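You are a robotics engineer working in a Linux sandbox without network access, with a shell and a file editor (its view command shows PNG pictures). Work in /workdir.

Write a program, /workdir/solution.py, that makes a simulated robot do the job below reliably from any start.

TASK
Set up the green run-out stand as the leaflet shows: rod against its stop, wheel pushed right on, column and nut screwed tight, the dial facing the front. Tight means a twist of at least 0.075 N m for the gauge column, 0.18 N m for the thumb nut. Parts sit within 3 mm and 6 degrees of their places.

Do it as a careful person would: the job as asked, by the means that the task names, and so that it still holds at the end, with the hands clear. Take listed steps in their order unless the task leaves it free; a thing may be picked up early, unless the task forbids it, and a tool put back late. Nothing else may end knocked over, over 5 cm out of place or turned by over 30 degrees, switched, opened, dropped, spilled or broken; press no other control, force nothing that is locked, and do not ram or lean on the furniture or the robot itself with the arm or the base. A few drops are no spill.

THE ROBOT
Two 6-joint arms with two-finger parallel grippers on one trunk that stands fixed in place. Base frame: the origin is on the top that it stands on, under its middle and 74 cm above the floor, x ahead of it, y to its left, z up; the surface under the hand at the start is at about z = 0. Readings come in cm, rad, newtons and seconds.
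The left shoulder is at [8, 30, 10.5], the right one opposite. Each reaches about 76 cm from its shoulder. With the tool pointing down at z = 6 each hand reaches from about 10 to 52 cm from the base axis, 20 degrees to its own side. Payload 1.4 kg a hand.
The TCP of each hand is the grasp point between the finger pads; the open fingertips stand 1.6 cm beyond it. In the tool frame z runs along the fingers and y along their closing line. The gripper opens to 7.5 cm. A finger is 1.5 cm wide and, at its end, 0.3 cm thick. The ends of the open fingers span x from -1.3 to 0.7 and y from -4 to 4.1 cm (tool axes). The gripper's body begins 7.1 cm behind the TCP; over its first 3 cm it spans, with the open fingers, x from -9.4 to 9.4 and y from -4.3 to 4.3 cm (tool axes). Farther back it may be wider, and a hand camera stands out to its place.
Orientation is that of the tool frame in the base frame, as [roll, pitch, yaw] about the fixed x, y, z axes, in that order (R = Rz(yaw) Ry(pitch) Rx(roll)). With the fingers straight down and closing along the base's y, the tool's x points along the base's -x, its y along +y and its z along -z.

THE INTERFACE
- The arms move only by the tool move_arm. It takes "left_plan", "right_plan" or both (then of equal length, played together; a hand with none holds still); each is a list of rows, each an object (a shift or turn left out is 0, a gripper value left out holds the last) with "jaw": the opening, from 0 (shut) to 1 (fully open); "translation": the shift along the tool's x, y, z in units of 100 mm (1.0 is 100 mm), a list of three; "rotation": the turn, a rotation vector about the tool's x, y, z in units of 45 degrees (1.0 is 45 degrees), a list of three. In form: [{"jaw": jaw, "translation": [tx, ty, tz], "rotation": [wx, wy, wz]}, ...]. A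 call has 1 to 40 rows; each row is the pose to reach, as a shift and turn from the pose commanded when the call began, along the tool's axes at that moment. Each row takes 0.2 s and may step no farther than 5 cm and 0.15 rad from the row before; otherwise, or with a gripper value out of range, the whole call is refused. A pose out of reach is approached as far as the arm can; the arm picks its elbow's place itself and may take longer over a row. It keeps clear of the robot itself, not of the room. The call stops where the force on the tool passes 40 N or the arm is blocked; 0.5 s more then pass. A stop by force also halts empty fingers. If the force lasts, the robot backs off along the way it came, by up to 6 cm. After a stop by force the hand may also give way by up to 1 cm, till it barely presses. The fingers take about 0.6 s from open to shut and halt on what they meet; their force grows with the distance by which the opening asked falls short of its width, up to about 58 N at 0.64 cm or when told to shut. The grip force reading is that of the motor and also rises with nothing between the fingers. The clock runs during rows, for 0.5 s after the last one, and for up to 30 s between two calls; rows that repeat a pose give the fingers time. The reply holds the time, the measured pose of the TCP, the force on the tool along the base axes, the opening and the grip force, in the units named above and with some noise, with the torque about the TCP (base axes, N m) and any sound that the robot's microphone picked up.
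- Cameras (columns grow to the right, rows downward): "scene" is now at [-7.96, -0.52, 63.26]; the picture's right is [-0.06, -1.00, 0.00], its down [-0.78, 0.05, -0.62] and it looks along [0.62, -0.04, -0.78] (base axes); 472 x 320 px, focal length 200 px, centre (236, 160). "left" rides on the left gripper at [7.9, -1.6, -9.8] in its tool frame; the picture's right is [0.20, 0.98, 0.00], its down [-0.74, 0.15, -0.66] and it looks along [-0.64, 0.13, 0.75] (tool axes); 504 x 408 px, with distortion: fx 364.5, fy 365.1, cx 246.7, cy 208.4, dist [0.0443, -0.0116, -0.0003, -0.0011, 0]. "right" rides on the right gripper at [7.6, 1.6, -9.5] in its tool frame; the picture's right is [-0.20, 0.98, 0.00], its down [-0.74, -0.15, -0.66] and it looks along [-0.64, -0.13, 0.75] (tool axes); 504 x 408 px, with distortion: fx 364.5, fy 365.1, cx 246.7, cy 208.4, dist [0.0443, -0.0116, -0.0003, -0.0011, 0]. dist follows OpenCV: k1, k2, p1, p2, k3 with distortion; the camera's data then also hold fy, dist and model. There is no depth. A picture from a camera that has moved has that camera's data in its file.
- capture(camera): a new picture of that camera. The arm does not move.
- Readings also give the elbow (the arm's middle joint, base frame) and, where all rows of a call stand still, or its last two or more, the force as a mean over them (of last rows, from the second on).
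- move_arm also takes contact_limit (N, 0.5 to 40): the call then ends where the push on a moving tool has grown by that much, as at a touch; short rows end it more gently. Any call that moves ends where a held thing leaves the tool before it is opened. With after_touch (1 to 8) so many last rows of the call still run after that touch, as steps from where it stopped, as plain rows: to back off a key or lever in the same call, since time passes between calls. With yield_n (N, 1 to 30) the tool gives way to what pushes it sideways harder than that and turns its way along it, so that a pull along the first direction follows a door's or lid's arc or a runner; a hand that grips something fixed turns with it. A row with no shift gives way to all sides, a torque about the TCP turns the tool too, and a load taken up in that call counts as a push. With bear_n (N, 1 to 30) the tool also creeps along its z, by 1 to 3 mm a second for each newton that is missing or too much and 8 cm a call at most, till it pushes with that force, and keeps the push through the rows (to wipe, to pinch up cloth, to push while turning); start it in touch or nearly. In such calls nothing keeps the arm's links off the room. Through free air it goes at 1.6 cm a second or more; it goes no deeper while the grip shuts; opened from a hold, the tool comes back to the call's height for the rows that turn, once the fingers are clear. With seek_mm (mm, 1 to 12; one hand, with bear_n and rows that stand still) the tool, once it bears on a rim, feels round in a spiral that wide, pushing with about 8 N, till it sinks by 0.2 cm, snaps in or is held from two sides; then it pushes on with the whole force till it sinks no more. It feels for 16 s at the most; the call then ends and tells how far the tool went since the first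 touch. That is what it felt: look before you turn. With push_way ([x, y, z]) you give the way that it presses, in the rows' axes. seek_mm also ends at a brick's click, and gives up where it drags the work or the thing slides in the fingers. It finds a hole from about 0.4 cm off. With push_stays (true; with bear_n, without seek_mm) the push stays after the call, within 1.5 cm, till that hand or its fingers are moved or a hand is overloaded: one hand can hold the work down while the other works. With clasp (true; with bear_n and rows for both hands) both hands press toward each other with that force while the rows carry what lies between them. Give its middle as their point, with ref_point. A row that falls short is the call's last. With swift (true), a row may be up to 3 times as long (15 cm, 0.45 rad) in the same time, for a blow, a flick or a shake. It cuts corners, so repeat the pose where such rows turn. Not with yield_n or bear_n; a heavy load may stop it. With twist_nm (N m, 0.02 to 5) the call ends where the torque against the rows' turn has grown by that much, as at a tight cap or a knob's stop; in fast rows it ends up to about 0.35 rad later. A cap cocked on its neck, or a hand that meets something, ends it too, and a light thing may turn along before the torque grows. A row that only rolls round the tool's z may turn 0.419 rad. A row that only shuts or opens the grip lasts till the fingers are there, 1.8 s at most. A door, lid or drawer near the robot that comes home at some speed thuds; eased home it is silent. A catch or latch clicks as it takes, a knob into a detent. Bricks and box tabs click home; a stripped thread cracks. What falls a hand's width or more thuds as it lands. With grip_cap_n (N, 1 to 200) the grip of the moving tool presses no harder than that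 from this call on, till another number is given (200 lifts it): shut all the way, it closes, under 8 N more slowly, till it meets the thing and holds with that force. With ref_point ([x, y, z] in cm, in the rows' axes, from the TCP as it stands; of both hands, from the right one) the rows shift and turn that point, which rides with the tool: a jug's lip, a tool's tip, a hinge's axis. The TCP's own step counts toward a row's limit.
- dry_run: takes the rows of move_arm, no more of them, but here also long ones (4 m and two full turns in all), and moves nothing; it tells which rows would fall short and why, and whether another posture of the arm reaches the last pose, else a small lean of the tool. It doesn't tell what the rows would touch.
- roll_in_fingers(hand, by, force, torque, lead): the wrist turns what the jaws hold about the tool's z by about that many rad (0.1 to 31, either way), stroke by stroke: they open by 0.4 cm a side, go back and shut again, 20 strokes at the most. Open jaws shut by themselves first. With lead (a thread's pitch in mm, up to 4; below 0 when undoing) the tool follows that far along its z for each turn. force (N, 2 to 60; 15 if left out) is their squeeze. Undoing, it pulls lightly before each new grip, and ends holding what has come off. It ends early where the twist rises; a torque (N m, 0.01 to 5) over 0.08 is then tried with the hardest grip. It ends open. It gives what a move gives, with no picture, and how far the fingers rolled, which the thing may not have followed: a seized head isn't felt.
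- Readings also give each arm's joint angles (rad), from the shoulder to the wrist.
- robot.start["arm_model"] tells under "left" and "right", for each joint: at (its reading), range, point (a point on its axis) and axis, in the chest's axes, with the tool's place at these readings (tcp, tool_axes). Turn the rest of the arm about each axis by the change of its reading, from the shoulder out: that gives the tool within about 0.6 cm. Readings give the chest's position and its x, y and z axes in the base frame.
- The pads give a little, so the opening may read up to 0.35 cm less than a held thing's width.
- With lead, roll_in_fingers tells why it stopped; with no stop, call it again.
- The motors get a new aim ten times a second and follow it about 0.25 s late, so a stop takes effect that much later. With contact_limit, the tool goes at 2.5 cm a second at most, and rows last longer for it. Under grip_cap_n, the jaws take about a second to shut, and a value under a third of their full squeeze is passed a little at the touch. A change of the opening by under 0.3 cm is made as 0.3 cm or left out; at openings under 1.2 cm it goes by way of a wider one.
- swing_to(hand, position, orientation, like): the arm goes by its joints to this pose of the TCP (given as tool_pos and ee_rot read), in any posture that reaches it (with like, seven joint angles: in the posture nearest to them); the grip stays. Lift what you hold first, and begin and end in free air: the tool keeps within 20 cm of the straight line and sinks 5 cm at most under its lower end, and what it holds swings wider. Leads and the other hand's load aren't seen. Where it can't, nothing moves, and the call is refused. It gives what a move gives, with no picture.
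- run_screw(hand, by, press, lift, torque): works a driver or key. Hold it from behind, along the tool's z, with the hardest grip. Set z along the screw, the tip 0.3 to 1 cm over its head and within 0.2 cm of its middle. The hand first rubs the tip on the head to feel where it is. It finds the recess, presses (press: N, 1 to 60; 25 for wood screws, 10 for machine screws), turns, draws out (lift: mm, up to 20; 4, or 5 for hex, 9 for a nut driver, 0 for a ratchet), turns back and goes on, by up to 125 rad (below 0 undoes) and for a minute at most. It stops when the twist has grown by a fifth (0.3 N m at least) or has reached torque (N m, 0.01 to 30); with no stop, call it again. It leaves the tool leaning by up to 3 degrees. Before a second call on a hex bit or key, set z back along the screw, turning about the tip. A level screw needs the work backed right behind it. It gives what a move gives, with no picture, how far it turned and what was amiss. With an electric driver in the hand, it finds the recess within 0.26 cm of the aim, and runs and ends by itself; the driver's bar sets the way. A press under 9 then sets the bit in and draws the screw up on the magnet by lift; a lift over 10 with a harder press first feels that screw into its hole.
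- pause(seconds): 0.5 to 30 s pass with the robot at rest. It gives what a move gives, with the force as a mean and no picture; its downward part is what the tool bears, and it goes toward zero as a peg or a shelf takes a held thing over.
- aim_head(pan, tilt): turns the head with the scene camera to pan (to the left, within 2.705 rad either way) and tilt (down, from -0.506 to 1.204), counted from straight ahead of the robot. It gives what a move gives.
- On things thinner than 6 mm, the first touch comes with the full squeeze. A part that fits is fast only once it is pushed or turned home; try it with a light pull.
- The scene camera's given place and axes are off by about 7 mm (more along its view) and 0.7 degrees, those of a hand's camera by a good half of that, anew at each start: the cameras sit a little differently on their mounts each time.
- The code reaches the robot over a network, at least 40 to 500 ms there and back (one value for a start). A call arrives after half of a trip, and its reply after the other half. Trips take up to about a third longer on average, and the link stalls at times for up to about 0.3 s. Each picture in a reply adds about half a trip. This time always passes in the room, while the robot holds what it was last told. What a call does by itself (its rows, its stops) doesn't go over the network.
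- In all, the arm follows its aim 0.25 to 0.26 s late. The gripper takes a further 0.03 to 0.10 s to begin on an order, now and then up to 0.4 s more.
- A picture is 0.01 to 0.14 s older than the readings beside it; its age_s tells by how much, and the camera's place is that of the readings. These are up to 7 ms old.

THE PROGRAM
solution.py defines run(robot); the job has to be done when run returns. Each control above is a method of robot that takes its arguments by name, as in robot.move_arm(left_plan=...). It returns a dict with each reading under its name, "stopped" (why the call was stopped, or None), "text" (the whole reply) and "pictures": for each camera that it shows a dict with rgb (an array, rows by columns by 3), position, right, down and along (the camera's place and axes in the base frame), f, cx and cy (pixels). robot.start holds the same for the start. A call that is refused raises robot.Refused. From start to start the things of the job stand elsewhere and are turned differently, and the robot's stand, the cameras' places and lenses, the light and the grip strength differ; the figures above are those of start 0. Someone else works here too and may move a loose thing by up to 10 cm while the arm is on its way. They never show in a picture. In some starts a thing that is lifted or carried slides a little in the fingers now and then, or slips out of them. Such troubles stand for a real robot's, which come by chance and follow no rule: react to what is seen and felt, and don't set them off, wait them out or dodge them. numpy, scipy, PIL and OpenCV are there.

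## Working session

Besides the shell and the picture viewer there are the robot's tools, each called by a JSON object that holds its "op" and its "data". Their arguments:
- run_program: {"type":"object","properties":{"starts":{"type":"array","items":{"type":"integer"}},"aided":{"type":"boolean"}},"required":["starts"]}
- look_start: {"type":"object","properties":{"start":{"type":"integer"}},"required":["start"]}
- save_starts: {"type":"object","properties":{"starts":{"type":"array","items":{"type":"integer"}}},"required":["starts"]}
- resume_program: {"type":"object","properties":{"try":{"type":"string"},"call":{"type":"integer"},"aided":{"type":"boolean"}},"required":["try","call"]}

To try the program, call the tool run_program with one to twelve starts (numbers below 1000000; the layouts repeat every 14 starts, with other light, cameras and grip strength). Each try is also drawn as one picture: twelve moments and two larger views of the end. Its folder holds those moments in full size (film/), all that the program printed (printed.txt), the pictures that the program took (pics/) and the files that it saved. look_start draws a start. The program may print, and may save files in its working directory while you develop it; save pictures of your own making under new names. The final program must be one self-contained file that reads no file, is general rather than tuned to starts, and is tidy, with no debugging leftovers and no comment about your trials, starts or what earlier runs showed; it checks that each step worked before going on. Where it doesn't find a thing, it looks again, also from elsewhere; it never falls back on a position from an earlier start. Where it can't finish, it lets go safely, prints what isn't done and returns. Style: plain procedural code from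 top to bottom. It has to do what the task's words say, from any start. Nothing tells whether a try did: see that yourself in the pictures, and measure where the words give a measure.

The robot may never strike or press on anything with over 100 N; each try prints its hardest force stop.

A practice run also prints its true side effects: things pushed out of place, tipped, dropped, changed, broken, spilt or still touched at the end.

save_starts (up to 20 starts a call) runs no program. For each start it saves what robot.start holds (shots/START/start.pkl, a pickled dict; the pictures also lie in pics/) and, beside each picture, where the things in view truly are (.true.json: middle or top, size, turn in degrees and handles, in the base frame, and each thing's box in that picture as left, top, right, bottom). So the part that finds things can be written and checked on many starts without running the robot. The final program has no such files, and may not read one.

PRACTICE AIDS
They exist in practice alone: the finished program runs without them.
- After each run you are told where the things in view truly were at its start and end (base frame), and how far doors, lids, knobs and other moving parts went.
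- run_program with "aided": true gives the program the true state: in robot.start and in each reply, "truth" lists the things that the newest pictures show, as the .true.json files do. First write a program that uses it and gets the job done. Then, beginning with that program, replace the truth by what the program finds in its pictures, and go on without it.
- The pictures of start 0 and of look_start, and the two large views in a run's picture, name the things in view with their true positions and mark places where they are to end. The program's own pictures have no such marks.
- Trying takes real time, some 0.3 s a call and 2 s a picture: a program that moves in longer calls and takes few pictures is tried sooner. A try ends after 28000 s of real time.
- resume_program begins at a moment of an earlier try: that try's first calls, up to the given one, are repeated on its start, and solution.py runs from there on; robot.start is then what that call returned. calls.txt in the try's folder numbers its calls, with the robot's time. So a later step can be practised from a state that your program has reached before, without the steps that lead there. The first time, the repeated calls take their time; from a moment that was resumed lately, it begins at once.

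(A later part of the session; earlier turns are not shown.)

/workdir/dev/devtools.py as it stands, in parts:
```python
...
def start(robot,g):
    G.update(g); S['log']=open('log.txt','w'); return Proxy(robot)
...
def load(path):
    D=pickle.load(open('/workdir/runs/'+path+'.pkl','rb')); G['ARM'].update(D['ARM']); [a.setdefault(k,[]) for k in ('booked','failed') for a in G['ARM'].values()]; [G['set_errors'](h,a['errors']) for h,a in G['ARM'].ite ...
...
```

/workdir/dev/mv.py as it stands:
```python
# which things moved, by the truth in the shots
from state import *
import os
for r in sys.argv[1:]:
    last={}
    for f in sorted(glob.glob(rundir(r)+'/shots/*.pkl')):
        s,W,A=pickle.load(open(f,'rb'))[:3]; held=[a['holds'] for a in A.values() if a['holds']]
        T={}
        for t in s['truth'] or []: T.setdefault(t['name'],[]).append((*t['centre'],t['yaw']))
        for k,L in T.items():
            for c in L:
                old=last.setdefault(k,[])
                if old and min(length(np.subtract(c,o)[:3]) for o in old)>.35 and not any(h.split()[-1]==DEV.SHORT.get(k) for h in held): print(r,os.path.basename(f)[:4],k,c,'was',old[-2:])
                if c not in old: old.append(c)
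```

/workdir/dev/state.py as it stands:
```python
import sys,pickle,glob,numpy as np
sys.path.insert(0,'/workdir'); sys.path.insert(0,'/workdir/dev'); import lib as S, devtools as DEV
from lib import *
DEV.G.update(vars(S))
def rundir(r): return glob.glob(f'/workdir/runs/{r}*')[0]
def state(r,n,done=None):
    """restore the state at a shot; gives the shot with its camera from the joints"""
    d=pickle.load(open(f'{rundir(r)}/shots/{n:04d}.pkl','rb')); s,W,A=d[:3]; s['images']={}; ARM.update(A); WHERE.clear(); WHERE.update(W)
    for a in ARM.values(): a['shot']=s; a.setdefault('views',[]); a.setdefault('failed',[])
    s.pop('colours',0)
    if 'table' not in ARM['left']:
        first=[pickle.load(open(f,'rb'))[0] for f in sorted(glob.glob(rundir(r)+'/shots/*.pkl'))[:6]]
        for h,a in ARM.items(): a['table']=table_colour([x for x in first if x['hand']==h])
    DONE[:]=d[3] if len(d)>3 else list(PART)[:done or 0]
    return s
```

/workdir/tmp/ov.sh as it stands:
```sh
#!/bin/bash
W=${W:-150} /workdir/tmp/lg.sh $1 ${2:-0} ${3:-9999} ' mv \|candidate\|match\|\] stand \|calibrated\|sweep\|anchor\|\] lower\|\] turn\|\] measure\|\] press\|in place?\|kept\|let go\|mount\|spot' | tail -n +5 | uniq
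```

```bash
cd /workdir && cat tmp/lg.sh; W=200 tmp/lg.sh 039_start37 172 272 | grep -v candidate | head -120; cat dev/devtools.py; python dev/mv.py 039_start37 2>&1 | tail -20
```

```text
#!/bin/bash
# lg.sh run from to [keep-pattern]
f=$(ls -d /workdir/runs/$1* | head -1); tail -4 $f/printed.txt
awk -v a=${2:-0} -v b=${3:-99999} '{n=substr($1,2)+0} n>=a && n<=b' $f/log.txt | grep -v "${4:- mv \|candidate\|match\|\] stand \|calibrated\|sweep\|anchor}" | sed 's/np.float64//g; s/\(\.[0-9][0-9][0-9]\)[0-9]*/\1/g; s/ cpu[0-9]*//; s/  */ /g' | cut -c1-${W:-170}
Stopped, as the wheel could not be moved where it should go. Not done: wheel, column, sleeve, arm, nut, dial.
[172 514s] gripped stop 1.47 1.58
[177 533s] measure stop 0.521 [ 0.054 -0.002 -0.062 -0. -0.013 0. ]
[177 533s] measure stop 0.525 [ 0.06 0.004 -0.067 0.001 -0.015 -0.003]
[177 533s] measure stop 0.508 [ 0.099 0. -0.097 0.003 -0.047 -0.001]
[177 533s] measure stop 0.469 [-0.225 -0.002 -0.105 0.001 0.044 -0.005]
[177 533s] measure stop 0.342 [-0.219 0.061 -0.874 0.002 0.14 0.003]
[177 533s] measure stop 0.35 [-0.776 0.019 -0.212 0.005 0.21 -0.01 ]
[177 533s] held stop [-0.256 13.298 5.281 -0.007 -0.02 1.059]
[179 538s] lower 2.1 2.012 [ 0.009 -0.002 2.012] [-0.003 0.006 0.001]
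[180 540s] lower 1.75 1.407 [-0.005 -0.059 1.407] [-0.005 0.001 -0.005]
[181 541s] lower 1.4 1.196 [ 0.015 -0.015 1.196] [-0.003 0.001 -0.003]
[182 543s] lower 1.05 0.866 [ 0.037 -0.019 0.866] [-0.003 0.001 -0.003]
[183 544s] lower 0.7 0.455 [ 0.03 -0.014 0.455] [-0.003 0.001 -0.003]
[184 546s] lower 0.178 0.096 [-0.052 0.018 0.096] [-0.002 0. -0.003]
[185 548s] lower -0.524 0.033 [0.019 0.009 0.033] [ 0.006 -0.004 -0.004]
[186 549s] lower -1.258 0.004 [-0.016 0.035 0.004] [ 0.01 -0.006 -0.003]
[186 549s] inserted stop 0 0.004
[194 572s] look stop 0.752 [ 0.034 13.331 2.346 -0.014 -0.007 1.034] ((0.118), (0.019))
[194 572s] in place? stop 0.115 0.015
[194 572s] kept stop
[198 581s] look rod 0.658 [21.339 46.595 3.207 1.568 -0.112 -0.113] ((0.104), (0.006))
[198 581s] in place? rod 39.428 0.144
[198 581s] plan rod False [] 1.862 left [19.609 35.63 3.73 2.217 1.92 0.253] False
[200 588s] stand-off rod 0.683 0.056 0.007 [21.379 46.551 3.198 1.568 -0.118 -0.118]
[204 596s] gripped rod 1.18 1.2
[210 614s] measure rod 0.63 [-0.056 -0.004 0.241 0. -0.001 -0.003]
[210 614s] measure rod 0.635 [-0.054 0.008 0.253 0.008 -0. -0.003]
[210 614s] measure rod 0.559 [-0.387 0.071 0.739 -0.007 0.054 -0.017]
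[210 614s] measure rod 0.632 [-0.073 0.003 0.255 -0.002 -0.001 -0.003]
[210 614s] measure rod 0.633 [-0.049 0.008 0.261 -0.006 -0.002 -0.003]
[210 614s] measure rod 0.5 [-0.534 -0.053 0.807 0.004 0.018 0.013]
[210 614s] held rod [ 0.275 12.755 8.514 1.336 1.006 -1.004]
[212 619s] lower 2.191 2.288 [ 0.001 -0.113 2.288] [ 0.002 -0. -0.005]
[213 621s] lower 1.841 1.794 [-0.069 -0.002 1.794] [ 0.004 0.002 -0.001]
[214 622s] lower 1.491 1.567 [ 0.028 -0.039 1.567] [ 0.001 -0. -0.001]
[215 624s] lower 1.141 1.222 [-0.008 -0.083 1.222] [-0.001 -0.002 -0.001]
[216 626s] lower 0.791 0.885 [-0.036 -0.035 0.885] [ 0. -0. -0.001]
[217 627s] lower 0.434 0.64 [ 0.03 -0.052 0.64 ] [-0.002 -0.001 0.001]
[218 629s] lower -0.046 0.121 [-0.032 -0.041 0.121] [-0.002 -0. -0.001]
[219 630s] lower -0.786 -0.033 [ 0.002 -0.019 -0.033] [-0. -0.007 0.001]
[219 630s] inserted rod 0 -0.033
[220 632s] press 1.5 0.268 [-0.1 -0.268 0.242] [ 0.014 -0.003 -0.001] [-0.001 0.001 -0.003 0.003 -0.003 -0.002]
[221 634s] press 3.25 -0.124 [-0.035 0.124 0.184] [0.013 0.002 0.002] [-0.004 -0.003 0.004 -0.006 -0.008 -0.004]
[229 656s] look rod 0.74 [ 0.038 12.461 5.821 1.321 1.013 -1.02 ] ((0.276), (0.021))
[229 656s] in place? rod 0.139 0.004
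[229 656s] kept rod
[234 675s] look wheel 0.594 [12.419 31.744 4.222 1.567 -0.126 -0.132] ((0.085), (0.041))
[234 675s] in place? wheel 43.357 0.165
[234 675s] plan wheel False [] 3.436 left [12.378 31.498 5.346 -1.942 2.291 0.17 ] False
[236 682s] stand-off wheel 0.671 0.076 0.018 [12.405 31.668 4.222 1.568 -0.115 -0.115]
[239 689s] gripped wheel 3.86 4
[246 719s] measure wheel 0.643 [-0.222 0.006 0.126 -0.001 -0.021 -0.002]
[246 719s] measure wheel 0.651 [-0.251 0.018 0.132 0.002 -0.034 -0. ]
[246 719s] measure wheel 0.646 [-0.237 0.02 0.138 0.004 -0.042 -0.004]
[246 719s] measure wheel 0.622 [-0.207 0.034 0.156 0.009 -0.06 0.003]
[246 719s] measure wheel 0.607 [-0.251 0.001 0.079 0.004 0.035 0. ]
[246 719s] measure wheel 0.59 [-0.253 -0.002 0.081 -0.003 0.039 -0.006]
[246 719s] held wheel [ 0.014 -14.168 6.166 -0.952 -1.614 -1.565]
[249 725s] lower 3.119 3.151 [-0.16 -3.151 -0.445] [0.013 0.002 0.001]
[250 726s] lower 2.769 2.728 [-0.039 -2.728 -0.234] [0.009 0.001 0.001]
[251 728s] lower 2.739 2.693 [-0.098 -2.693 -0.026] [ 0.002 -0.002 0.002]
[252 730s] lower 2.709 2.673 [-0.068 -2.673 -0.024] [ 0.004 -0.002 0.002]
[253 731s] lower 2.359 2.328 [-0.022 -2.328 0.048] [ 0.002 -0.003 -0. ]
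[254 733s] lower 2.009 2.165 [ 0.082 -2.166 0.013] [-0.004 -0.003 0. ]
[255 734s] lower 1.659 1.964 [ 0.109 -1.964 0.04 ] [-0.01 -0.003 0. ]
[256 736s] lower 1.309 1.412 [ 0.097 -1.412 -0.007] [-0.003 -0.001 0.001]
[257 738s] lower 0.764 0.761 [ 0.183 -0.762 0.003] [-0.004 -0.003 0.002]
[258 739s] lower -0.105 -0.089 [0.089 0.089 0.031] [-0.006 -0.002 0.001]
[259 741s] lower -1.105 -0.59 [-0.064 0.59 0.073] [-0.017 -0.003 -0.004]
[259 741s] inserted wheel 0 -0.59
[260 742s] press 1.5 -0.614 [ 0.074 0.613 -0.056] [ 0.006 -0. 0.013] [-0. 0.01 -0.017 0.016 0.002 0.001]
[261 744s] press 3.25 -0.715 [ 0.152 0.715 -0.074] [ 0.006 -0.002 0.011] [ 0. 0.003 -0.006 0.006 -0.001 -0.005]
[262 746s] press 5.292 -0.946 [ 0.165 0.946 -0.008] [ 0.006 -0.006 0.012] [ 0.001 -0.003 0.004 -0.001 -0.004 -0.009]
[263 748s] press 7.674 -1.207 [0.195 1.206 0.077] [ 0.004 -0.01 0.009] [ 0.001 -0.01 0.013 -0.007 -0.01 -0.014]
[271 773s] look wheel 0.689 [-0.063 -9.168 5.769 -0.894 -1.585 -1.617] ((0.276), (0.027))
[271 773s] in place? wheel 0.609 0.018
[271 773s] plan wheel False [] 3.36 right [ 0.13 -9.961 6.582 -1.786 1.955 0.92 ] False
import sys, os, pickle, time, numpy as np, cv2
np.set_printoptions(precision=3,suppress=True,linewidth=200)
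G={}; S=dict(calls=0,t=0,pics=0,truth={},log=None)
SHORT={'dowelled vee block':'vee','end stop':'stop','test rod':'rod','turning wheel':'wheel','height sleeve':'sleeve','gauge arm':'arm','dial gauge':'dial','gauge column':'column','thumb nut':'nut','cradle board':'cradle','gauge board':'board','leaflet':'leaflet'}
def base(ARM):
    l,r=(ARM[h]['foot'][:3,3] for h in ('left','right')); y=l-r; y[2]=0; y/=np.linalg.norm(y); x=np.cross(y,[0,0,1]); B=np.eye(4); B[:3,0]=x; B[:3,1]=y; B[:2,3]=((l+r)/2-6*x)[:2]; return B
def true_box(t,B):
    a=np.radians(t['yaw']); M=np.eye(4); M[:2,:2]=[[np.cos(a),-np.sin(a)],[np.sin(a),np.cos(a)]]; M[:3,3]=t['centre']; return B@M
def say(*a):
    print(f"[{S['calls']} {S['t']:.0f}s cpu{time.process_time():.0f}]",*[round(float(x),3) if isinstance(x,(float,np.floating)) else x for x in a],file=S['log'] or sys.stdout,flush=True)
class Proxy:
    def __init__(s,r): s._r=r; s.start=r.start; s.Refused=r.Refused; note(r.start)
    def __getattr__(s,k):
        f=getattr(s._r,k)
        def call(**kw):
            r=f(**kw); S['calls']+=1; note(r); return r
        return call
def note(r):
    S['t']=r.get('time',S['t']); S['reply']={k:v for k,v in r.items() if k!='pictures'}
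    vees=[]
    for t in r.get('truth') or []:
        k=SHORT.get(t['name'],t['name'])
        if k=='vee': vees.append(t)
        else: S['truth'][k]=t
    d=lambda t,k: np.linalg.norm(np.subtract(t['centre'],S['truth'][k]['centre'])) if k in S['truth'] else 8
    if len(vees)==2: S['truth']['vee'],S['truth']['vee2']=vees
    elif vees: S['truth'][min(('vee','vee2'),key=lambda k:d(vees[0],k))]=vees[0]
    if r.get('truth'): S['now']=r['truth']
def start(robot,g):
    G.update(g); S['log']=open('log.txt','w'); return Proxy(robot)
def shot(s):
    S['pics']+=1; s['n']=S['calls']; s['truth']=S.get('now')
    os.makedirs('shots',exist_ok=True)
    pickle.dump(({k:v for k,v in s.items() if k!='images'},dict(G['WHERE']),slim(),list(G.get('DONE',[]))),open(f"shots/{S['calls']:04d}.pkl",'wb'))
def slim(): return {h:{k:v for k,v in a.items() if k not in('views','shot')} for h,a in G['ARM'].items()}
def moved(h,path,r):
    A=G['ARM'][h]; t=G['tool'](h); m=G['untwist'](G['inv'](t)@G['tool_at'](h,path[-1])); extra=[l for l in r['text'].split('\n') if not l.startswith(('time','left_','right_','chest','head','left joints','right joints'))]
    say(' mv',h[0],len(path),t[:3,3].round(2),'lag',(t[:3,:3]@m[:3]).round(2),(t[:3,:3]@m[3:]),'F',A['force'],'T',A['torque'],'w',A['opening'],r[h+'_gripper_force'],r['stopped'] or '',*extra)
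def keep(tag,**kw):
    for s in kw.get('shots',[]): s['images']={}
    for a in G['ARM'].values():
        if 'shot' in a: a['shot']['images']={}
    pickle.dump(dict(kw,DONE=G.get('DONE'),TIGHT=G.get('TIGHT'),ARM=G['ARM'],WHERE=G['WHERE'],calls=S['calls'],truth=S['truth']),open(tag+'.pkl','wb')); say('kept',tag)

def load(path):
    D=pickle.load(open('/workdir/runs/'+path+'.pkl','rb')); G['ARM'].update(D['ARM']); [a.setdefault(k,[]) for k in ('booked','failed') for a in G['ARM'].values()]; [G['set_errors'](h,a['errors']) for h,a in G['ARM'].items()]; G['WHERE'].clear(); G['WHERE'].update(D['WHERE']); S['calls']=D['calls']; G['DONE'][:]=D.get('DONE') or []; G['TIGHT'][:]=D.get('TIGHT') or []; [a.setdefault('close',bool(a['holds'])) for a in G['ARM'].values()]; [G['ARM'][s['hand']].setdefault('shot',s) for s in D.get('shots',[])]; S['truth']=dict(D['truth'],**S['truth']); tables(path); return D
def tables(path):
    import glob
    first=[pickle.load(open(f,'rb'))[0] for f in sorted(glob.glob('/workdir/runs/'+path.split('/')[0]+'/shots/*.pkl'))[:6]]
    for h,a in G['ARM'].items():
        if 'table' not in a: a['table']=G['table_colour']([x for x in first if x['hand']==h])
039_start37 0006 dowelled vee block (22.4, 39.3, 2.3, -158.0) was [(47.2, -1.1, 2.3, -164.0)]
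039_start37 0123 dowelled vee block (30.0, 3.5, 4.5, 90.0) was [(22.4, 39.3, 2.3, -158.0), (30.1, 3.6, 7.1, 90.0)]
039_start37 0158 dowelled vee block (30.0, -10.5, 4.5, -90.0) was [(30.0, 3.5, 4.5, 90.0), (29.9, -10.6, 6.9, -90.0)]
039_start37 0192 end stop (30.0, 9.8, 4.9, 96.0) was [(30.8, -35.8, 3.6, 89.0), (29.7, 9.8, 7.8, 98.0)]
039_start37 0227 end stop (27.2, 18.3, 0.8, 54.0) was [(29.7, 9.8, 7.8, 98.0), (30.0, 9.8, 4.9, 96.0)]
039_start37 0227 test rod (30.0, -3.0, 5.9, -90.0) was [(49.6, 31.2, 3.2, -98.0), (30.2, -2.7, 8.4, -90.0)]
039_start37 0269 test rod (30.0, -2.3, 5.9, -90.0) was [(30.2, -2.7, 8.4, -90.0), (30.0, -3.0, 5.9, -90.0)]
039_start37 0269 turning wheel (29.9, -12.8, 5.8, 90.0) was [(42.4, 28.2, 4.2, -98.0), (30.0, -17.6, 6.2, 90.0)]
039_start37 0283 test rod (29.8, -6.7, 6.1, -91.0) was [(30.0, -3.0, 5.9, -90.0), (30.0, -2.3, 5.9, -90.0)]
039_start37 0323 test rod (30.1, -6.3, 6.0, -89.0) was [(29.8, -6.7, 6.1, -91.0), (30.0, -2.2, 5.9, -90.0)]
039_start37 0472 test rod (30.1, -5.7, 6.2, -89.0) was [(30.0, -2.1, 5.9, -90.0), (30.1, -6.5, 6.1, -89.0)]
```

```bash
cd /workdir && ls runs/039_start37/shots | awk -F. '$1>=186 && $1<=236' | tr '\n' ' '; cat tmp/sh.py; python - <<'E'
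import pickle,glob
for f in sorted(glob.glob('runs/039_start37/shots/*.pkl')):
    n=int(f[-8:-4])
    if 186<=n<=240:
        s=pickle.load(open(f,'rb'))[0]
        print(n,s['hand'],[(t['centre'],t['yaw']) for t in s['truth'] if t['name']=='end stop'])
E
```

```text
0192.pkl 0194.pkl 0196.pkl 0198.pkl 0200.pkl 0209.pkl 0210.pkl 0227.pkl 0229.pkl 0232.pkl 0234.pkl 0236.pkl import sys,pickle,cv2,numpy as np,glob,os
# sh.py run scale cols [-o] [-c x0,y0,x1,y1] n...   (-o: overlay known things)
sys.path.insert(0,'/workdir'); import lib as S
a=sys.argv[1:]; run=a.pop(0); sc=float(a.pop(0)); cols=int(a.pop(0)); ov='-o' in a; a=[x for x in a if x!='-o']; cr=None
if '-c' in a: i=a.index('-c'); cr=a[i+1]; del a[i:i+2]
d=glob.glob(f'/workdir/runs/{run}*')[0]; ns=sorted(int(os.path.basename(f)[:4]) for f in glob.glob(d+'/shots/*.pkl')); L=[]
for x in a:
    if '-' in x: lo,hi=map(int,x.split('-')); L+=[n for n in ns if lo<=n<=hi]
    else: L.append(int(x))
ims=[]
for n in L:
    s,W,A=pickle.load(open(f'{d}/shots/{n:04d}.pkl','rb'))[:3]; s['images']={}; S.ARM.update(A); S.WHERE.clear(); S.WHERE.update(W)
    im=cv2.resize(s['rgb'][:,:,::-1],None,fx=sc,fy=sc,interpolation=cv2.INTER_CUBIC if sc>=1 else cv2.INTER_AREA)
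    if ov:
        for k,M in W.items():
            for p in S.outline(s,S.KIND[k]['form'],S.inv(s['camera'])@M,S.screens(s,(k,)))[1]: cv2.circle(im,tuple(int(x) for x in ((p+.5)*sc-.5)*8),4,(0,0,255),-1,cv2.LINE_AA,3)
    im=im[::-1,::-1].copy()
    if cr and cr[0].isdigit(): x0,y0,x1,y1=(int(int(v)*sc) for v in cr.split(',')); im=im[y0:y1,x0:x1].copy()
    elif cr:
        k,half=cr.split(','); half=int(int(half)*sc); u,v=S.project(s,S.apply(S.inv(s['camera'])@W[k],S.KIND[k]['middle'])); im=cv2.getRectSubPix(im,(2*half,2*half),(round((503-u)*sc)+.5,round((407-v)*sc)+.5))
    cv2.putText(im,f"{n}{s['hand'][0]}",(3,14),0,0.5,(0,0,255),1); ims.append(im)
while len(ims)%cols: ims.append(ims[0]*0)
cv2.imwrite('/workdir/tmp/a.png',np.vstack([np.hstack(ims[i:i+cols]) for i in range(0,len(ims),cols)])); print(L)
192 left [([30.0, 9.8, 4.9], 96.0)]
194 left [([30.0, 9.8, 4.9], 96.0)]
196 left [([30.0, 9.8, 4.9], 96.0)]
198 left [([30.0, 9.8, 4.9], 96.0)]
200 left [([30.0, 9.8, 4.9], 96.0)]
209 left [([30.0, 9.8, 4.9], 96.0)]
210 right [([30.0, 9.8, 4.9], 96.0)]
227 right [([27.2, 18.3, 0.8], 54.0)]
229 right [([27.2, 18.3, 0.8], 54.0)]
232 left [([27.2, 18.3, 0.8], 54.0)]
234 left [([27.2, 18.3, 0.8], 54.0)]
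236 left [([27.2, 18.3, 0.8], 54.0)]
```

```bash
cd /workdir && python tmp/sh.py 039_start37 1 3 209 210 227 229 232 234 && W=220 tmp/lg.sh 039_start37 210 229 'candidate\|measure' 
```

```text
[209, 210, 227, 229, 232, 234]
Stopped, as the wheel could not be moved where it should go. Not done: wheel, column, sleeve, arm, nut, dial.
[210 614s] anchor right [ 0.05 0.044 -0.048 0. -0.001 0.001] [240 111 97 41] [265 120 118 60]
[210 614s] held rod [ 0.275 12.755 8.514 1.336 1.006 -1.004]
[211 618s] mv l 2 [-0.13 0.93 9.39] lag [-0.07 0.07 -0.04] [ 0.005 0.005 -0.004] F [-0.9 2.7 -2.2] T [-0.02 0. 0. ] w 1.18 59.7 
[212 619s] mv l 3 [-0.25 0.88 8.81] lag [ 0.05 0.12 -0.07] [-0.002 0. 0.005] F [ 3.3 -6. 0.2] T [ 0.06 0.04 -0.03] w 1.18 60.2 
[212 619s] lower 2.191 2.288 [ 0.001 -0.113 2.288] [ 0.002 -0. -0.005]
[213 621s] mv l 3 [-0.27 0.99 8.3 ] lag [0.1 0.08 0.11] [-0.005 -0.002 0.003] F [ 3.1 -5.9 1. ] T [ 0.04 0.03 -0.02] w 1.18 60.3 
[213 621s] lower 1.841 1.794 [-0.069 -0.002 1.794] [ 0.004 0.002 -0.001]
[214 622s] mv l 3 [-0.18 0.95 8.1 ] lag [ 0.05 0.12 -0.02] [-0.005 -0.001 0.004] F [-0.1 -1.1 -2.1] T [0.01 0. 0.05] w 1.18 60.4 
[214 622s] lower 1.491 1.567 [ 0.028 -0.039 1.567] [ 0.001 -0. -0.001]
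[215 624s] mv l 3 [-0.21 0.91 7.78] lag [ 0.09 0.16 -0.05] [-0.003 0.001 0.004] F [-0.6 0. -0.8] T [0.02 0.02 0. ] w 1.18 60.3 
[215 624s] lower 1.141 1.222 [-0.008 -0.083 1.222] [-0.001 -0.002 -0.001]
[216 626s] mv l 3 [-0.24 0.95 7.43] lag [ 0.11 0.11 -0.05] [-0.004 -0.001 0.004] F [-0.5 -0.1 -2.1] T [ 0.01 0.05 -0.01] w 1.18 59.8 
[216 626s] lower 0.791 0.885 [-0.036 -0.035 0.885] [ 0. -0. -0.001]
[217 627s] mv l 3 [-0.15 0.94 7.21] lag [ 0.02 0.13 -0.18] [-0.002 0. 0.002] F [ 0.1 0.2 -0.1] T [0.05 0.09 0.01] w 1.18 60.7 
[217 627s] lower 0.434 0.64 [ 0.03 -0.052 0.64 ] [-0.002 -0.001 0.001]
[218 629s] mv l 3 [-0.24 0.95 6.69] lag [ 0.11 0.12 -0.14] [-0.002 -0.001 0.004] F [ 0.1 -0.6 -2.1] T [-0.01 0.01 0.02] w 1.18 59.7 
[218 629s] lower -0.046 0.121 [-0.032 -0.041 0.121] [-0.002 -0. -0.001]
[219 630s] mv l 3 [-0.18 0.97 6.52] lag [ 0.06 0.1 -0.71] [-0.003 0.007 0.002] F [ 0.7 -3.1 3.3] T [ 0.03 0.09 -0.01] w 1.18 59.9 
[219 630s] lower -0.786 -0.033 [ 0.002 -0.019 -0.033] [-0. -0.007 0.001]
[219 630s] inserted rod 0 -0.033
[220 632s] mv l 3 [-0.31 1.26 6.64] lag [ 0.12 0.46 -0.1 ] [0.015 0.008 0.006] F [-4.1 7.3 -4. ] T [-0.17 -0.04 0.05] w 1.18 60.2 
[220 632s] press 1.5 0.268 [-0.1 -0.268 0.242] [ 0.014 -0.003 -0.001] [-0.001 0.001 -0.003 0.003 -0.003 -0.002]
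[221 634s] mv l 3 [-0.21 1.66 6.59] lag [ 0.08 1.21 -0.13] [0.042 0.007 0.01 ] F [-0.5 -2.6 -0.1] T [-0.15 0.02 0.03] w 1.22 58.9 
[221 634s] press 3.25 -0.124 [-0.035 0.124 0.184] [0.013 0.002 0.002] [-0.004 -0.003 0.004 -0.006 -0.008 -0.004]
[222 636s] mv l 5 [-0.35 1.62 6.58] lag [0.14 0.03 0.01] [-0.005 -0.001 -0.002] F [-0.9 4.8 -2.5] T [-0.02 0. -0.04] w 1.18 60.1 
[223 638s] mv l 4 [-0.25 1.5 6.65] lag [ 0.05 0.15 -0.06] [0.001 0.002 0.003] F [ 0.4 -0.6 0.4] T [-0.04 0.06 -0.03] w 2.58 0.0 
[224 640s] mv l 8 [-1.37 1.56 10.85] lag [-0.03 0.03 0.08] [-0.002 0.002 0.007] F [ 0.2 1. -1.1] T [-0.03 0.06 -0.02] w 2.58 0.0 
[225 645s] mv l 16 [ 0.67 33.74 30.62] lag [ 0.33 -0.05 -0.33] [-0.001 0.006 -0.003] F [-0.4 0. -1.7] T [ 0.01 -0.04 0.01] w 2.58 0.0 
[226 648s] mv r 11 [-6.04 -4.73 15.59] lag [0.1 0.08 0.15] [ 0.006 -0.001 -0. ] F [-1.9 -1.1 -0.4] T [ 0. 0.02 -0.03] w 7.46 0.1 
[227 648s] anchor right [ 0.098 -0.056 -0.052 0. -0. -0.003] [258 88 112 7] [295 128 123 53]
[228 656s] mv r 27 [ 2.33 -16.19 15.06] lag [-0.11 -0.14 -0.05] [-0.005 0.008 -0.007] F [-1.2 1. 0.1] T [-0.02 0.02 -0.03] w 7.46 0.1 
[229 656s] anchor right [ 0.032 -0.021 -0.012 -0.001 -0.001 0.001] [273 105 124 5] [278 132 134 46]
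[229 656s] look rod 0.74 [ 0.038 12.461 5.821 1.321 1.013 -1.02 ] ((0.276), (0.021))
[229 656s] in place? rod 0.139 0.004
[229 656s] kept rod
```

View /workdir/tmp/a.png

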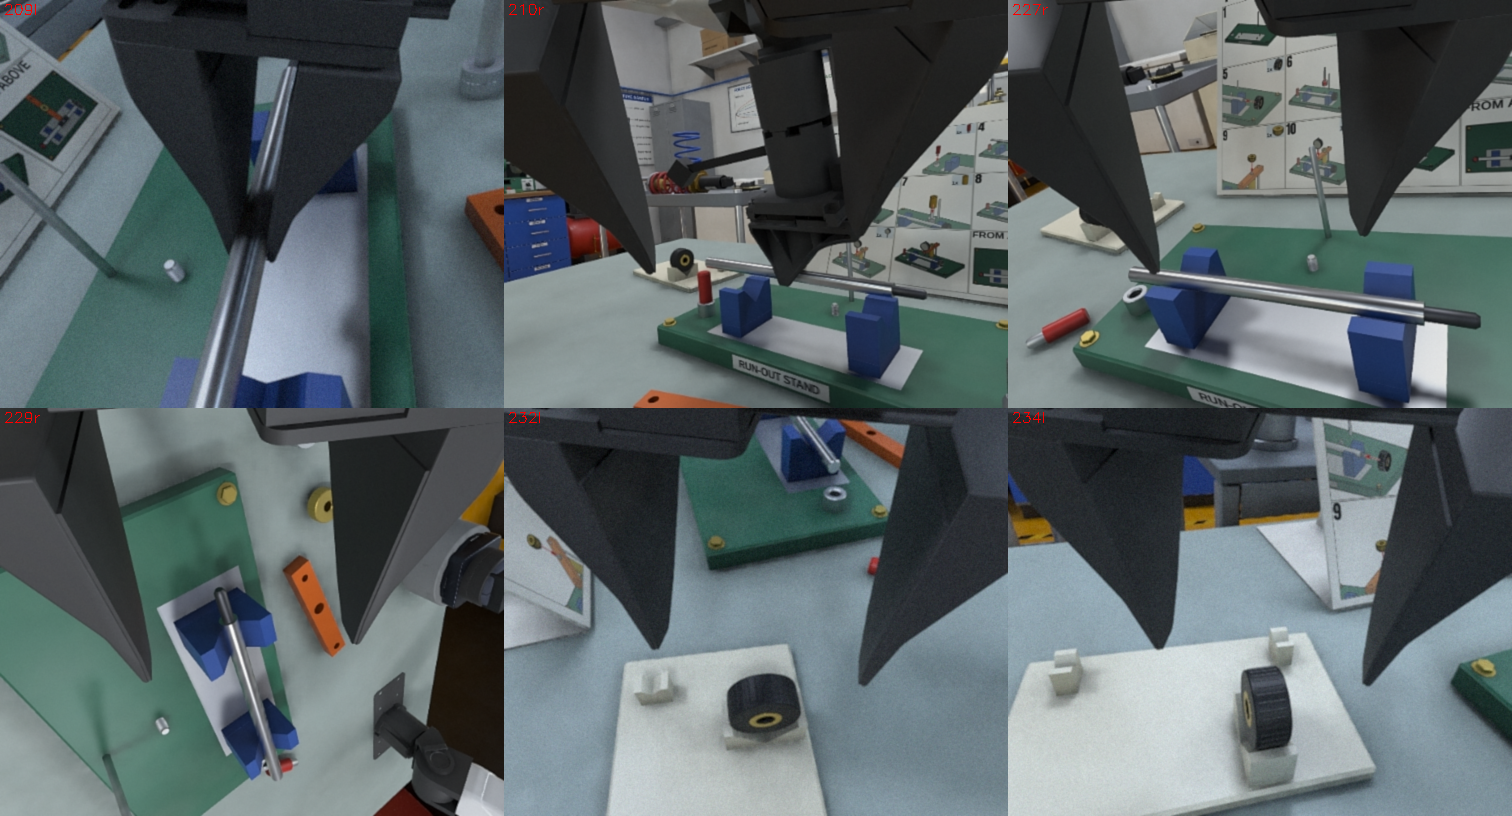

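```bash
cd /workdir && sed -n 217,226p runs/039_start37/calls.txt | cut -c1-400; ls runs/039_start37 runs/039_start37/film | head -60; cat dev/main_r.py; cat dev/main_k2.py | head -30
```

```text
217 627.2 s move_arm
218 628.8 s move_arm
219 630.4 s move_arm
220 632.1 s move_arm
221 633.7 s move_arm
222 635.8 s move_arm
223 637.7 s move_arm
224 640.4 s move_arm
225 644.6 s move_arm
226 648.5 s move_arm
runs/039_start37:
calls.txt
film
film.png
log.txt
pics
printed.txt
rod.pkl
second vee.pkl
shots
solution.py
stop.pkl
survey.pkl
vee.pkl

runs/039_start37/film:
00_0s.png
01_41s.png
02_93s.png
03_177s.png
04_257s.png
05_382s.png
06_533s.png
07_741s.png
08_961s.png
09_1183s.png
10_1384s.png
11_1616s.png

def run(robot):
    robot = DEV.start(robot, globals()); LINK['robot'] = robot
    DEV.load(open('/workdir/tmp/resume.txt').read().strip())
    try:
        assemble()
        print("The stand is set up.")
    except Trouble as trouble:
        print(trouble)
    for hand in SIDE:
        let_go(hand); park(hand)


def nominal(hand,q,op):
    links=[foot(hand)@l for l in chain(hand,q)]; T=links[6]; links[6]=T@(SAME if hand=='left' else MIRROR)
    c=np.concatenate([apply(links[i],np.array(b)[:,:3]) for i,b in LINK_BALLS.items()]+[apply(T,finger_balls(op))],-2); r=np.concatenate([np.array(b)[:,3] for b in LINK_BALLS.values()]+[FINGER_BALLS[:,3]]); return c,r


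def three(hand,q,op):
    c,r=nominal(hand,q,op); co,ro=nominal(OTHER[hand],ARM[OTHER[hand]]['q'],7.5)
    own=(length(c[:,13:,None]-c[:,None,:6])-r[13:,None]-r[:6]).min((1,2))
    return np.c_[own,gaps(MAST,c[:,6:],r[6:],30.).min(1),spacing(c[:,6:],r[6:],co,ro)]


def run(robot):
    import pickle, time, re
    robot = DEV.start(robot, globals())
    begin(robot)
    for hand, arm in ARM.items():
        up = np.array([arm["q"][0], 0.0, 1.3, 1.5, np.pi / 2, 0])
        drive(hand, list(joint_path(hand, [arm["q"], arm["q"] - (0, 0.25, 0, 0, 0, 0), up], 4.0)))
        park(hand)
    for hand, q in (("left", [1.36, 0.42, 1.72, 0.21, 1.3, 0.15]), ("right", [1.21, 0.12, 2.27, 1.33, 1.6, -0.57]), ("right", [0.84, -0.32, 2.42, 1.26, 1.39, -0.84])):
        drive(hand, [ARM[hand]["aim"]] * 4, jaw=2.2, pressing=True)
        q0 = ARM[hand]["aim"]; now = chain(hand, q0)[-1]; T = chain(hand, np.array(q))[-1]
        for name, P in [("same", T), ("x+1", at(1, 0) @ T), ("y+1", at(0, 1) @ T), ("z+1", at(0, 0, 1) @ T), ("spin+", T @ turn(Z, 0.15)), ("spin-", T @ turn(Z, -0.15)), ("Y+", T @ turn(Y, 0.08)), ("Y-", T @ turn(Y, -0.08)), ("X+", T @ turn(X, 0.08)), ("X-", T @ turn(X, -0.08))]:
            d = np.linspace(-5, 5, 26); line_ = solve(hand, P @ at(0, 0, d)); first = line_[0]
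            high = np.r_[first[0], first[1] - 0.4, first[2] - 0.2, first[3:]]
            path = np.r_[np.linspace(q0, high, 9)[1:], np.linspace(high, first, 6)[1:], line_]
            steps = untwist(inv(now) @ chain(hand, path)[-1])
            rows = [{"translation": (s[:3] / 10).tolist(), "rotation": (s[3:] / (np.pi / 4)).tolist()} for s in steps]
```

```bash
cd /workdir && cat > solution.py <<'E'
def run(robot):
    r = robot.capture(camera="right")
    print(r["time"], [(t["centre"], t["yaw"]) for t in r["truth"] if t["name"] in ("end stop", "test rod")])
    print(robot.start["text"])
E
```

```text
(no output)
```

{"op": "resume_program", "data": {"try": "039_start37", "call": 220, "aided": true}}

```text
start 37: the program crashed; ended at 633 s after 1 calls; force stops 0; side effects: ro rod is still touched; picture: runs/040_start37/film.png
truly, at the start (base frame, cm): dowelled vee block middle [47.2, -1.1, 2.3], turned -164.0 degrees; dowelled vee block middle [22.4, 39.3, 2.3], turned -158.0 degrees; end stop middle [30.8, -35.8, 3.6], turned 89.0 degrees; test rod middle [49.6, 31.2, 3.2], turned -98.0 degrees; turning wheel middle [42.4, 28.2, 4.2], turned -98.0 degrees; height sleeve middle [46.7, -35.4, 2.5], turned 180.0 degrees; gauge arm middle [18.6, -2.8, 0.7], turned -165.0 degrees; dial gauge middle [12.7, -24.8, 2.0], turned 106.0 degrees; gauge column middle [18.9, -20.8, 5.1], turned -73.0 degrees; thumb nut middle [17.0, -14.0, 0.8], turned -65.0 degrees; gauge board middle [36.7, -36.0, 2.8], turned -94.0 degrees; cradle board middle [46.2, 31.7, 1.6], turned -98.0 degrees; leaflet middle [62.7, -4.2, 13.3], turned -90.0 degrees
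truly, at the end (base frame, cm): dowelled vee block middle [30.0, -10.5, 4.5], turned -91.0 degrees; dowelled vee block middle [30.1, 3.5, 4.5], turned 90.0 degrees; end stop middle [30.0, 9.8, 4.9], turned 96.0 degrees; test rod middle [29.9, -3.1, 6.0], turned -90.0 degrees; turning wheel middle [42.4, 28.2, 4.2], turned -98.0 degrees; height sleeve middle [46.7, -35.4, 2.5], turned 180.0 degrees; gauge arm middle [18.6, -2.8, 0.7], turned -165.0 degrees; gauge column middle [18.9, -20.8, 5.1], turned -73.0 degrees; leaflet middle [62.7, -4.2, 13.3], turned -90.0 degrees; gauge board middle [36.8, -36.0, 2.8], turned -94.0 degrees; cradle board middle [46.1, 31.7, 1.6], turned -98.0 degrees
Traceback (most recent call last):
  File "solution.py", line 3, in run
    print(r["time"], [(t["centre"], t["yaw"]) for t in r["truth"] if t["name"] in ("end stop", "test rod")])
          ~^^^^^^^^
KeyError: 'time'
```

{"op": "resume_program", "data": {"try": "039_start37", "call": 221, "aided": true}}

```text
start 37: the program crashed; ended at 635 s after 1 calls; force stops 0; side effects: ro rod is still touched; picture: runs/041_start37/film.png
truly, at the start (base frame, cm): dowelled vee block middle [47.2, -1.1, 2.3], turned -164.0 degrees; dowelled vee block middle [22.4, 39.3, 2.3], turned -158.0 degrees; end stop middle [30.8, -35.8, 3.6], turned 89.0 degrees; test rod middle [49.6, 31.2, 3.2], turned -98.0 degrees; turning wheel middle [42.4, 28.2, 4.2], turned -98.0 degrees; height sleeve middle [46.7, -35.4, 2.5], turned 180.0 degrees; gauge arm middle [18.6, -2.8, 0.7], turned -165.0 degrees; dial gauge middle [12.7, -24.8, 2.0], turned 106.0 degrees; gauge column middle [18.9, -20.8, 5.1], turned -73.0 degrees; thumb nut middle [17.0, -14.0, 0.8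], turned -65.0 degrees; gauge board middle [36.7, -36.0, 2.8], turned -94.0 degrees; cradle board middle [46.2, 31.7, 1.6], turned -98.0 degrees; leaflet middle [62.7, -4.2, 13.3], turned -90.0 degrees
truly, at the end (base frame, cm): dowelled vee block middle [30.0, -10.5, 4.5], turned -90.0 degrees; dowelled vee block middle [30.0, 3.5, 4.5], turned 90.0 degrees; end stop middle [26.9, 17.9, 0.8], turned 54.0 degrees; test rod middle [30.0, -2.9, 6.0], turned -90.0 degrees; turning wheel middle [42.4, 28.2, 4.2], turned -98.0 degrees; height sleeve middle [46.7, -35.4, 2.5], turned 180.0 degrees; gauge arm middle [18.6, -2.8, 0.7], turned -165.0 degrees; gauge column middle [18.9, -20.8, 5.1], turned -73.0 degrees; leaflet middle [62.7, -4.2, 13.3], turned -90.0 degrees; gauge board middle [36.8, -36.0, 2.8], turned -94.0 degrees; cradle board middle [46.1, 31.7, 1.6], turned -98.0 degrees
Traceback (most recent call last):
  File "solution.py", line 3, in run
    print(r["time"], [(t["centre"], t["yaw"]) for t in r["truth"] if t["name"] in ("end stop", "test rod")])
          ~^^^^^^^^
KeyError: 'time'
```

```bash
cd /workdir && W=170 tmp/ov.sh 039_start26 | awk '/column/{f=1} f' | sed -n '1,140p' | grep -v "found\|vee\|stop \|rod \|wheel "
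```

```text
[272 667s] look column 0.59 [ -8.526 -22.28 1.44 1.674 -0.188 -0.149] ((0.133), (0.050))
[272 667s] plan column False [] 5.611 right [ -9.847 -28.429 1.796 -1.63 2.018 0.538] [ -5.916 -31.553 0. 0. 0. 1.19 ]
[275 683s] stand-off column 0.591 0.104 0.004 [ -8.552 -22.177 1.444 1.678 -0.175 -0.156]
[280 690s] gripped column 1.09 1.2
[284 700s] held column [ -5.483 -31.216 2.088 0.025 -0.026 -1.158]
[300 728s] look column 0.601 [ -5.822 -31.212 -0.036 0.004 -0.003 -1.135] ((0.093), (0.031))
[300 728s] plan column False [] 0.841 left [ -6.008 -31.001 7.049 1.26 2.702 -0.11 ] False
[303 744s] stand-off column 0.638 0.157 0.005 [ -5.691 -31.164 -0.036 -0. 0. -1.069]
[306 748s] gripped column 1.13 1.2
[312 762s] held column [ 6.577 -0.026 4.958 0.001 -0.008 0.011]
[321 774s] inserted column 0 0.419
[322 778s] stroke 1.9 -2.15
[331 797s] gripped column 1.09 1.2
[345 825s] gripped column 1.09 1.2
[361 852s] gripped column 1.09 1.2
[380 882s] gripped column 1.09 1.2
[400 913s] gripped column 1.09 1.2
[421 945s] gripped column 1.09 1.2
[443 978s] gripped column 1.09 1.2
[464 1011s] gripped column 1.09 1.2
[484 1041s] gripped column 1.09 1.2
[504 1073s] gripped column 1.09 1.2
[524 1104s] gripped column 1.09 1.2
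[545 1135s] gripped column 1.09 1.2
[564 1165s] gripped column 1.09 1.2
[584 1196s] gripped column 1.09 1.2
[605 1228s] gripped column 1.09 1.2
[609 1233s] trouble the column does not get tight
[616 1248s] look column 0.66 [ 6.999 -0.013 2.232 -0.001 -0.001 0.738] ((0.257), (0.008))
[616 1248s] plan column False [] 0.848 left [ 6.719 0.001 9.281 0.071 2.966 -0.006] False
[618 1255s] stand-off column 0.641 0.009 0.002 [ 6.996 -0.001 2.232 -0. 0. 0.747]
[625 1264s] gripped column 1.09 1.2
[628 1271s] held column [ 6.983 0.04 2.224 0.009 -0. -0.056]
[630 1274s] inserted column 0 -0.062
[631 1280s] stroke 1.9 -2.1
[643 1301s] gripped column 1.09 1.2
[662 1331s] gripped column 1.09 1.2
[681 1360s] gripped column 1.09 1.2
[700 1390s] gripped column 1.09 1.2
[719 1420s] gripped column 1.09 1.2
[738 1450s] gripped column 1.09 1.2
[758 1480s] gripped column 1.09 1.2
[777 1510s] gripped column 1.09 1.2
[796 1540s] gripped column 1.09 1.2
[815 1569s] gripped column 1.09 1.2
[834 1599s] gripped column 1.09 1.2
[854 1630s] gripped column 1.09 1.2
[873 1659s] gripped column 1.09 1.2
[892 1689s] gripped column 1.09 1.2
[911 1719s] gripped column 1.09 1.2
[918 1728s] trouble the column does not get tight
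[925 1742s] look column 0.629 [ 6.977 -0.031 2.274 -0.004 0.006 -0.25 ] ((0.177), (0.010))
[925 1742s] plan column False [] 0.858 left [ 6.709 -0.03 8.523 -0.018 2.967 0.002] False
[927 1751s] stand-off column 0.592 0.031 0.007 [ 6.981 0.002 2.274 -0. 0. -0.196]
[931 1757s] gripped column 1.13 1.2
[934 1764s] held column [ 7.009 0.043 2.22 0.006 -0.008 -0.001]
[936 1768s] inserted column 0 -0.058
[937 1773s] stroke 1.85 -2.15
[951 1797s] gripped column 1.09 1.2
[970 1827s] gripped column 1.09 1.2
[988 1855s] gripped column 1.09 1.2
[1007 1884s] gripped column 1.09 1.2
[1025 1913s] gripped column 1.09 1.2
[1043 1942s] gripped column 1.09 1.2
[1061 1970s] gripped column 1.09 1.2
[1080 2000s] gripped column 1.09 1.2
[1099 2030s] gripped column 1.09 1.2
[1117 2058s] gripped column 1.09 1.2
[1135 2087s] gripped column 1.09 1.2
[1153 2115s] gripped column 1.09 1.2
[1172 2145s] gripped column 1.09 1.2
[1190 2174s] gripped column 1.09 1.2
[1208 2203s] gripped column 1.09 1.2
[1219 2216s] trouble the column does not get tight
[1227 2239s] look column 0.629 [ 6.994 -0.005 2.242 0.003 -0.001 -1.435] ((0.128), (0.006))
[1227 2239s] plan column False [] 1.016 left [ 6.7 0.03 9.149 0.187 2.961 -0.016] False
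[1229 2245s] stand-off column 0.578 0.016 0.003 [ 6.984 -0.025 2.242 -0. -0. -1.402]
[1232 2250s] gripped column 1.09 1.2
[1235 2257s] held column [ 6.96 -0.079 2.261 -0.004 0.009 -0.123]
[1237 2261s] inserted column 0 -0.016
[1238 2265s] stroke 2.0 -2.0
[1250 2287s] gripped column 1.09 1.2
[1269 2316s] gripped column 1.09 1.2
[1287 2345s] gripped column 1.09 1.2
[1305 2374s] gripped column 1.09 1.2
[1323 2402s] gripped column 1.09 1.2
[1341 2431s] gripped column 1.09 1.2
[1359 2459s] gripped column 1.09 1.2
[1377 2488s] gripped column 1.09 1.2
[1396 2518s] gripped column 1.09 1.2
[1414 2546s] gripped column 1.09 1.2
[1432 2575s] gripped column 1.09 1.2
[1450 2603s] gripped column 1.09 1.2
[1468 2631s] gripped column 1.09 1.2
[1486 2661s] gripped column 1.09 1.2
[1506 2692s] gripped column 1.09 1.2
[1518 2706s] trouble the column does not get tight
[1525 2720s] look column 0.567 [ 7.007 -0.023 2.212 0. -0.004 -1.676] ((0.264), (0.012))
[1525 2720s] plan column False [] 0.859 left [ 6.727 0.009 9.261 0.156 2.963 -0.014] False
[1527 2726s] stand-off column 0.609 0.015 0.003 [ 7.012 -0.01 2.212 -0. -0. -1.705]
[1530 2731s] gripped column 1.09 1.2
[1533 2738s] held column [ 6.973 -0.068 2.273 -0. 0.005 -0.114]
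[1535 2741s] inserted column 0 0.046
[1536 2745s] stroke 1.95 -2.0
```

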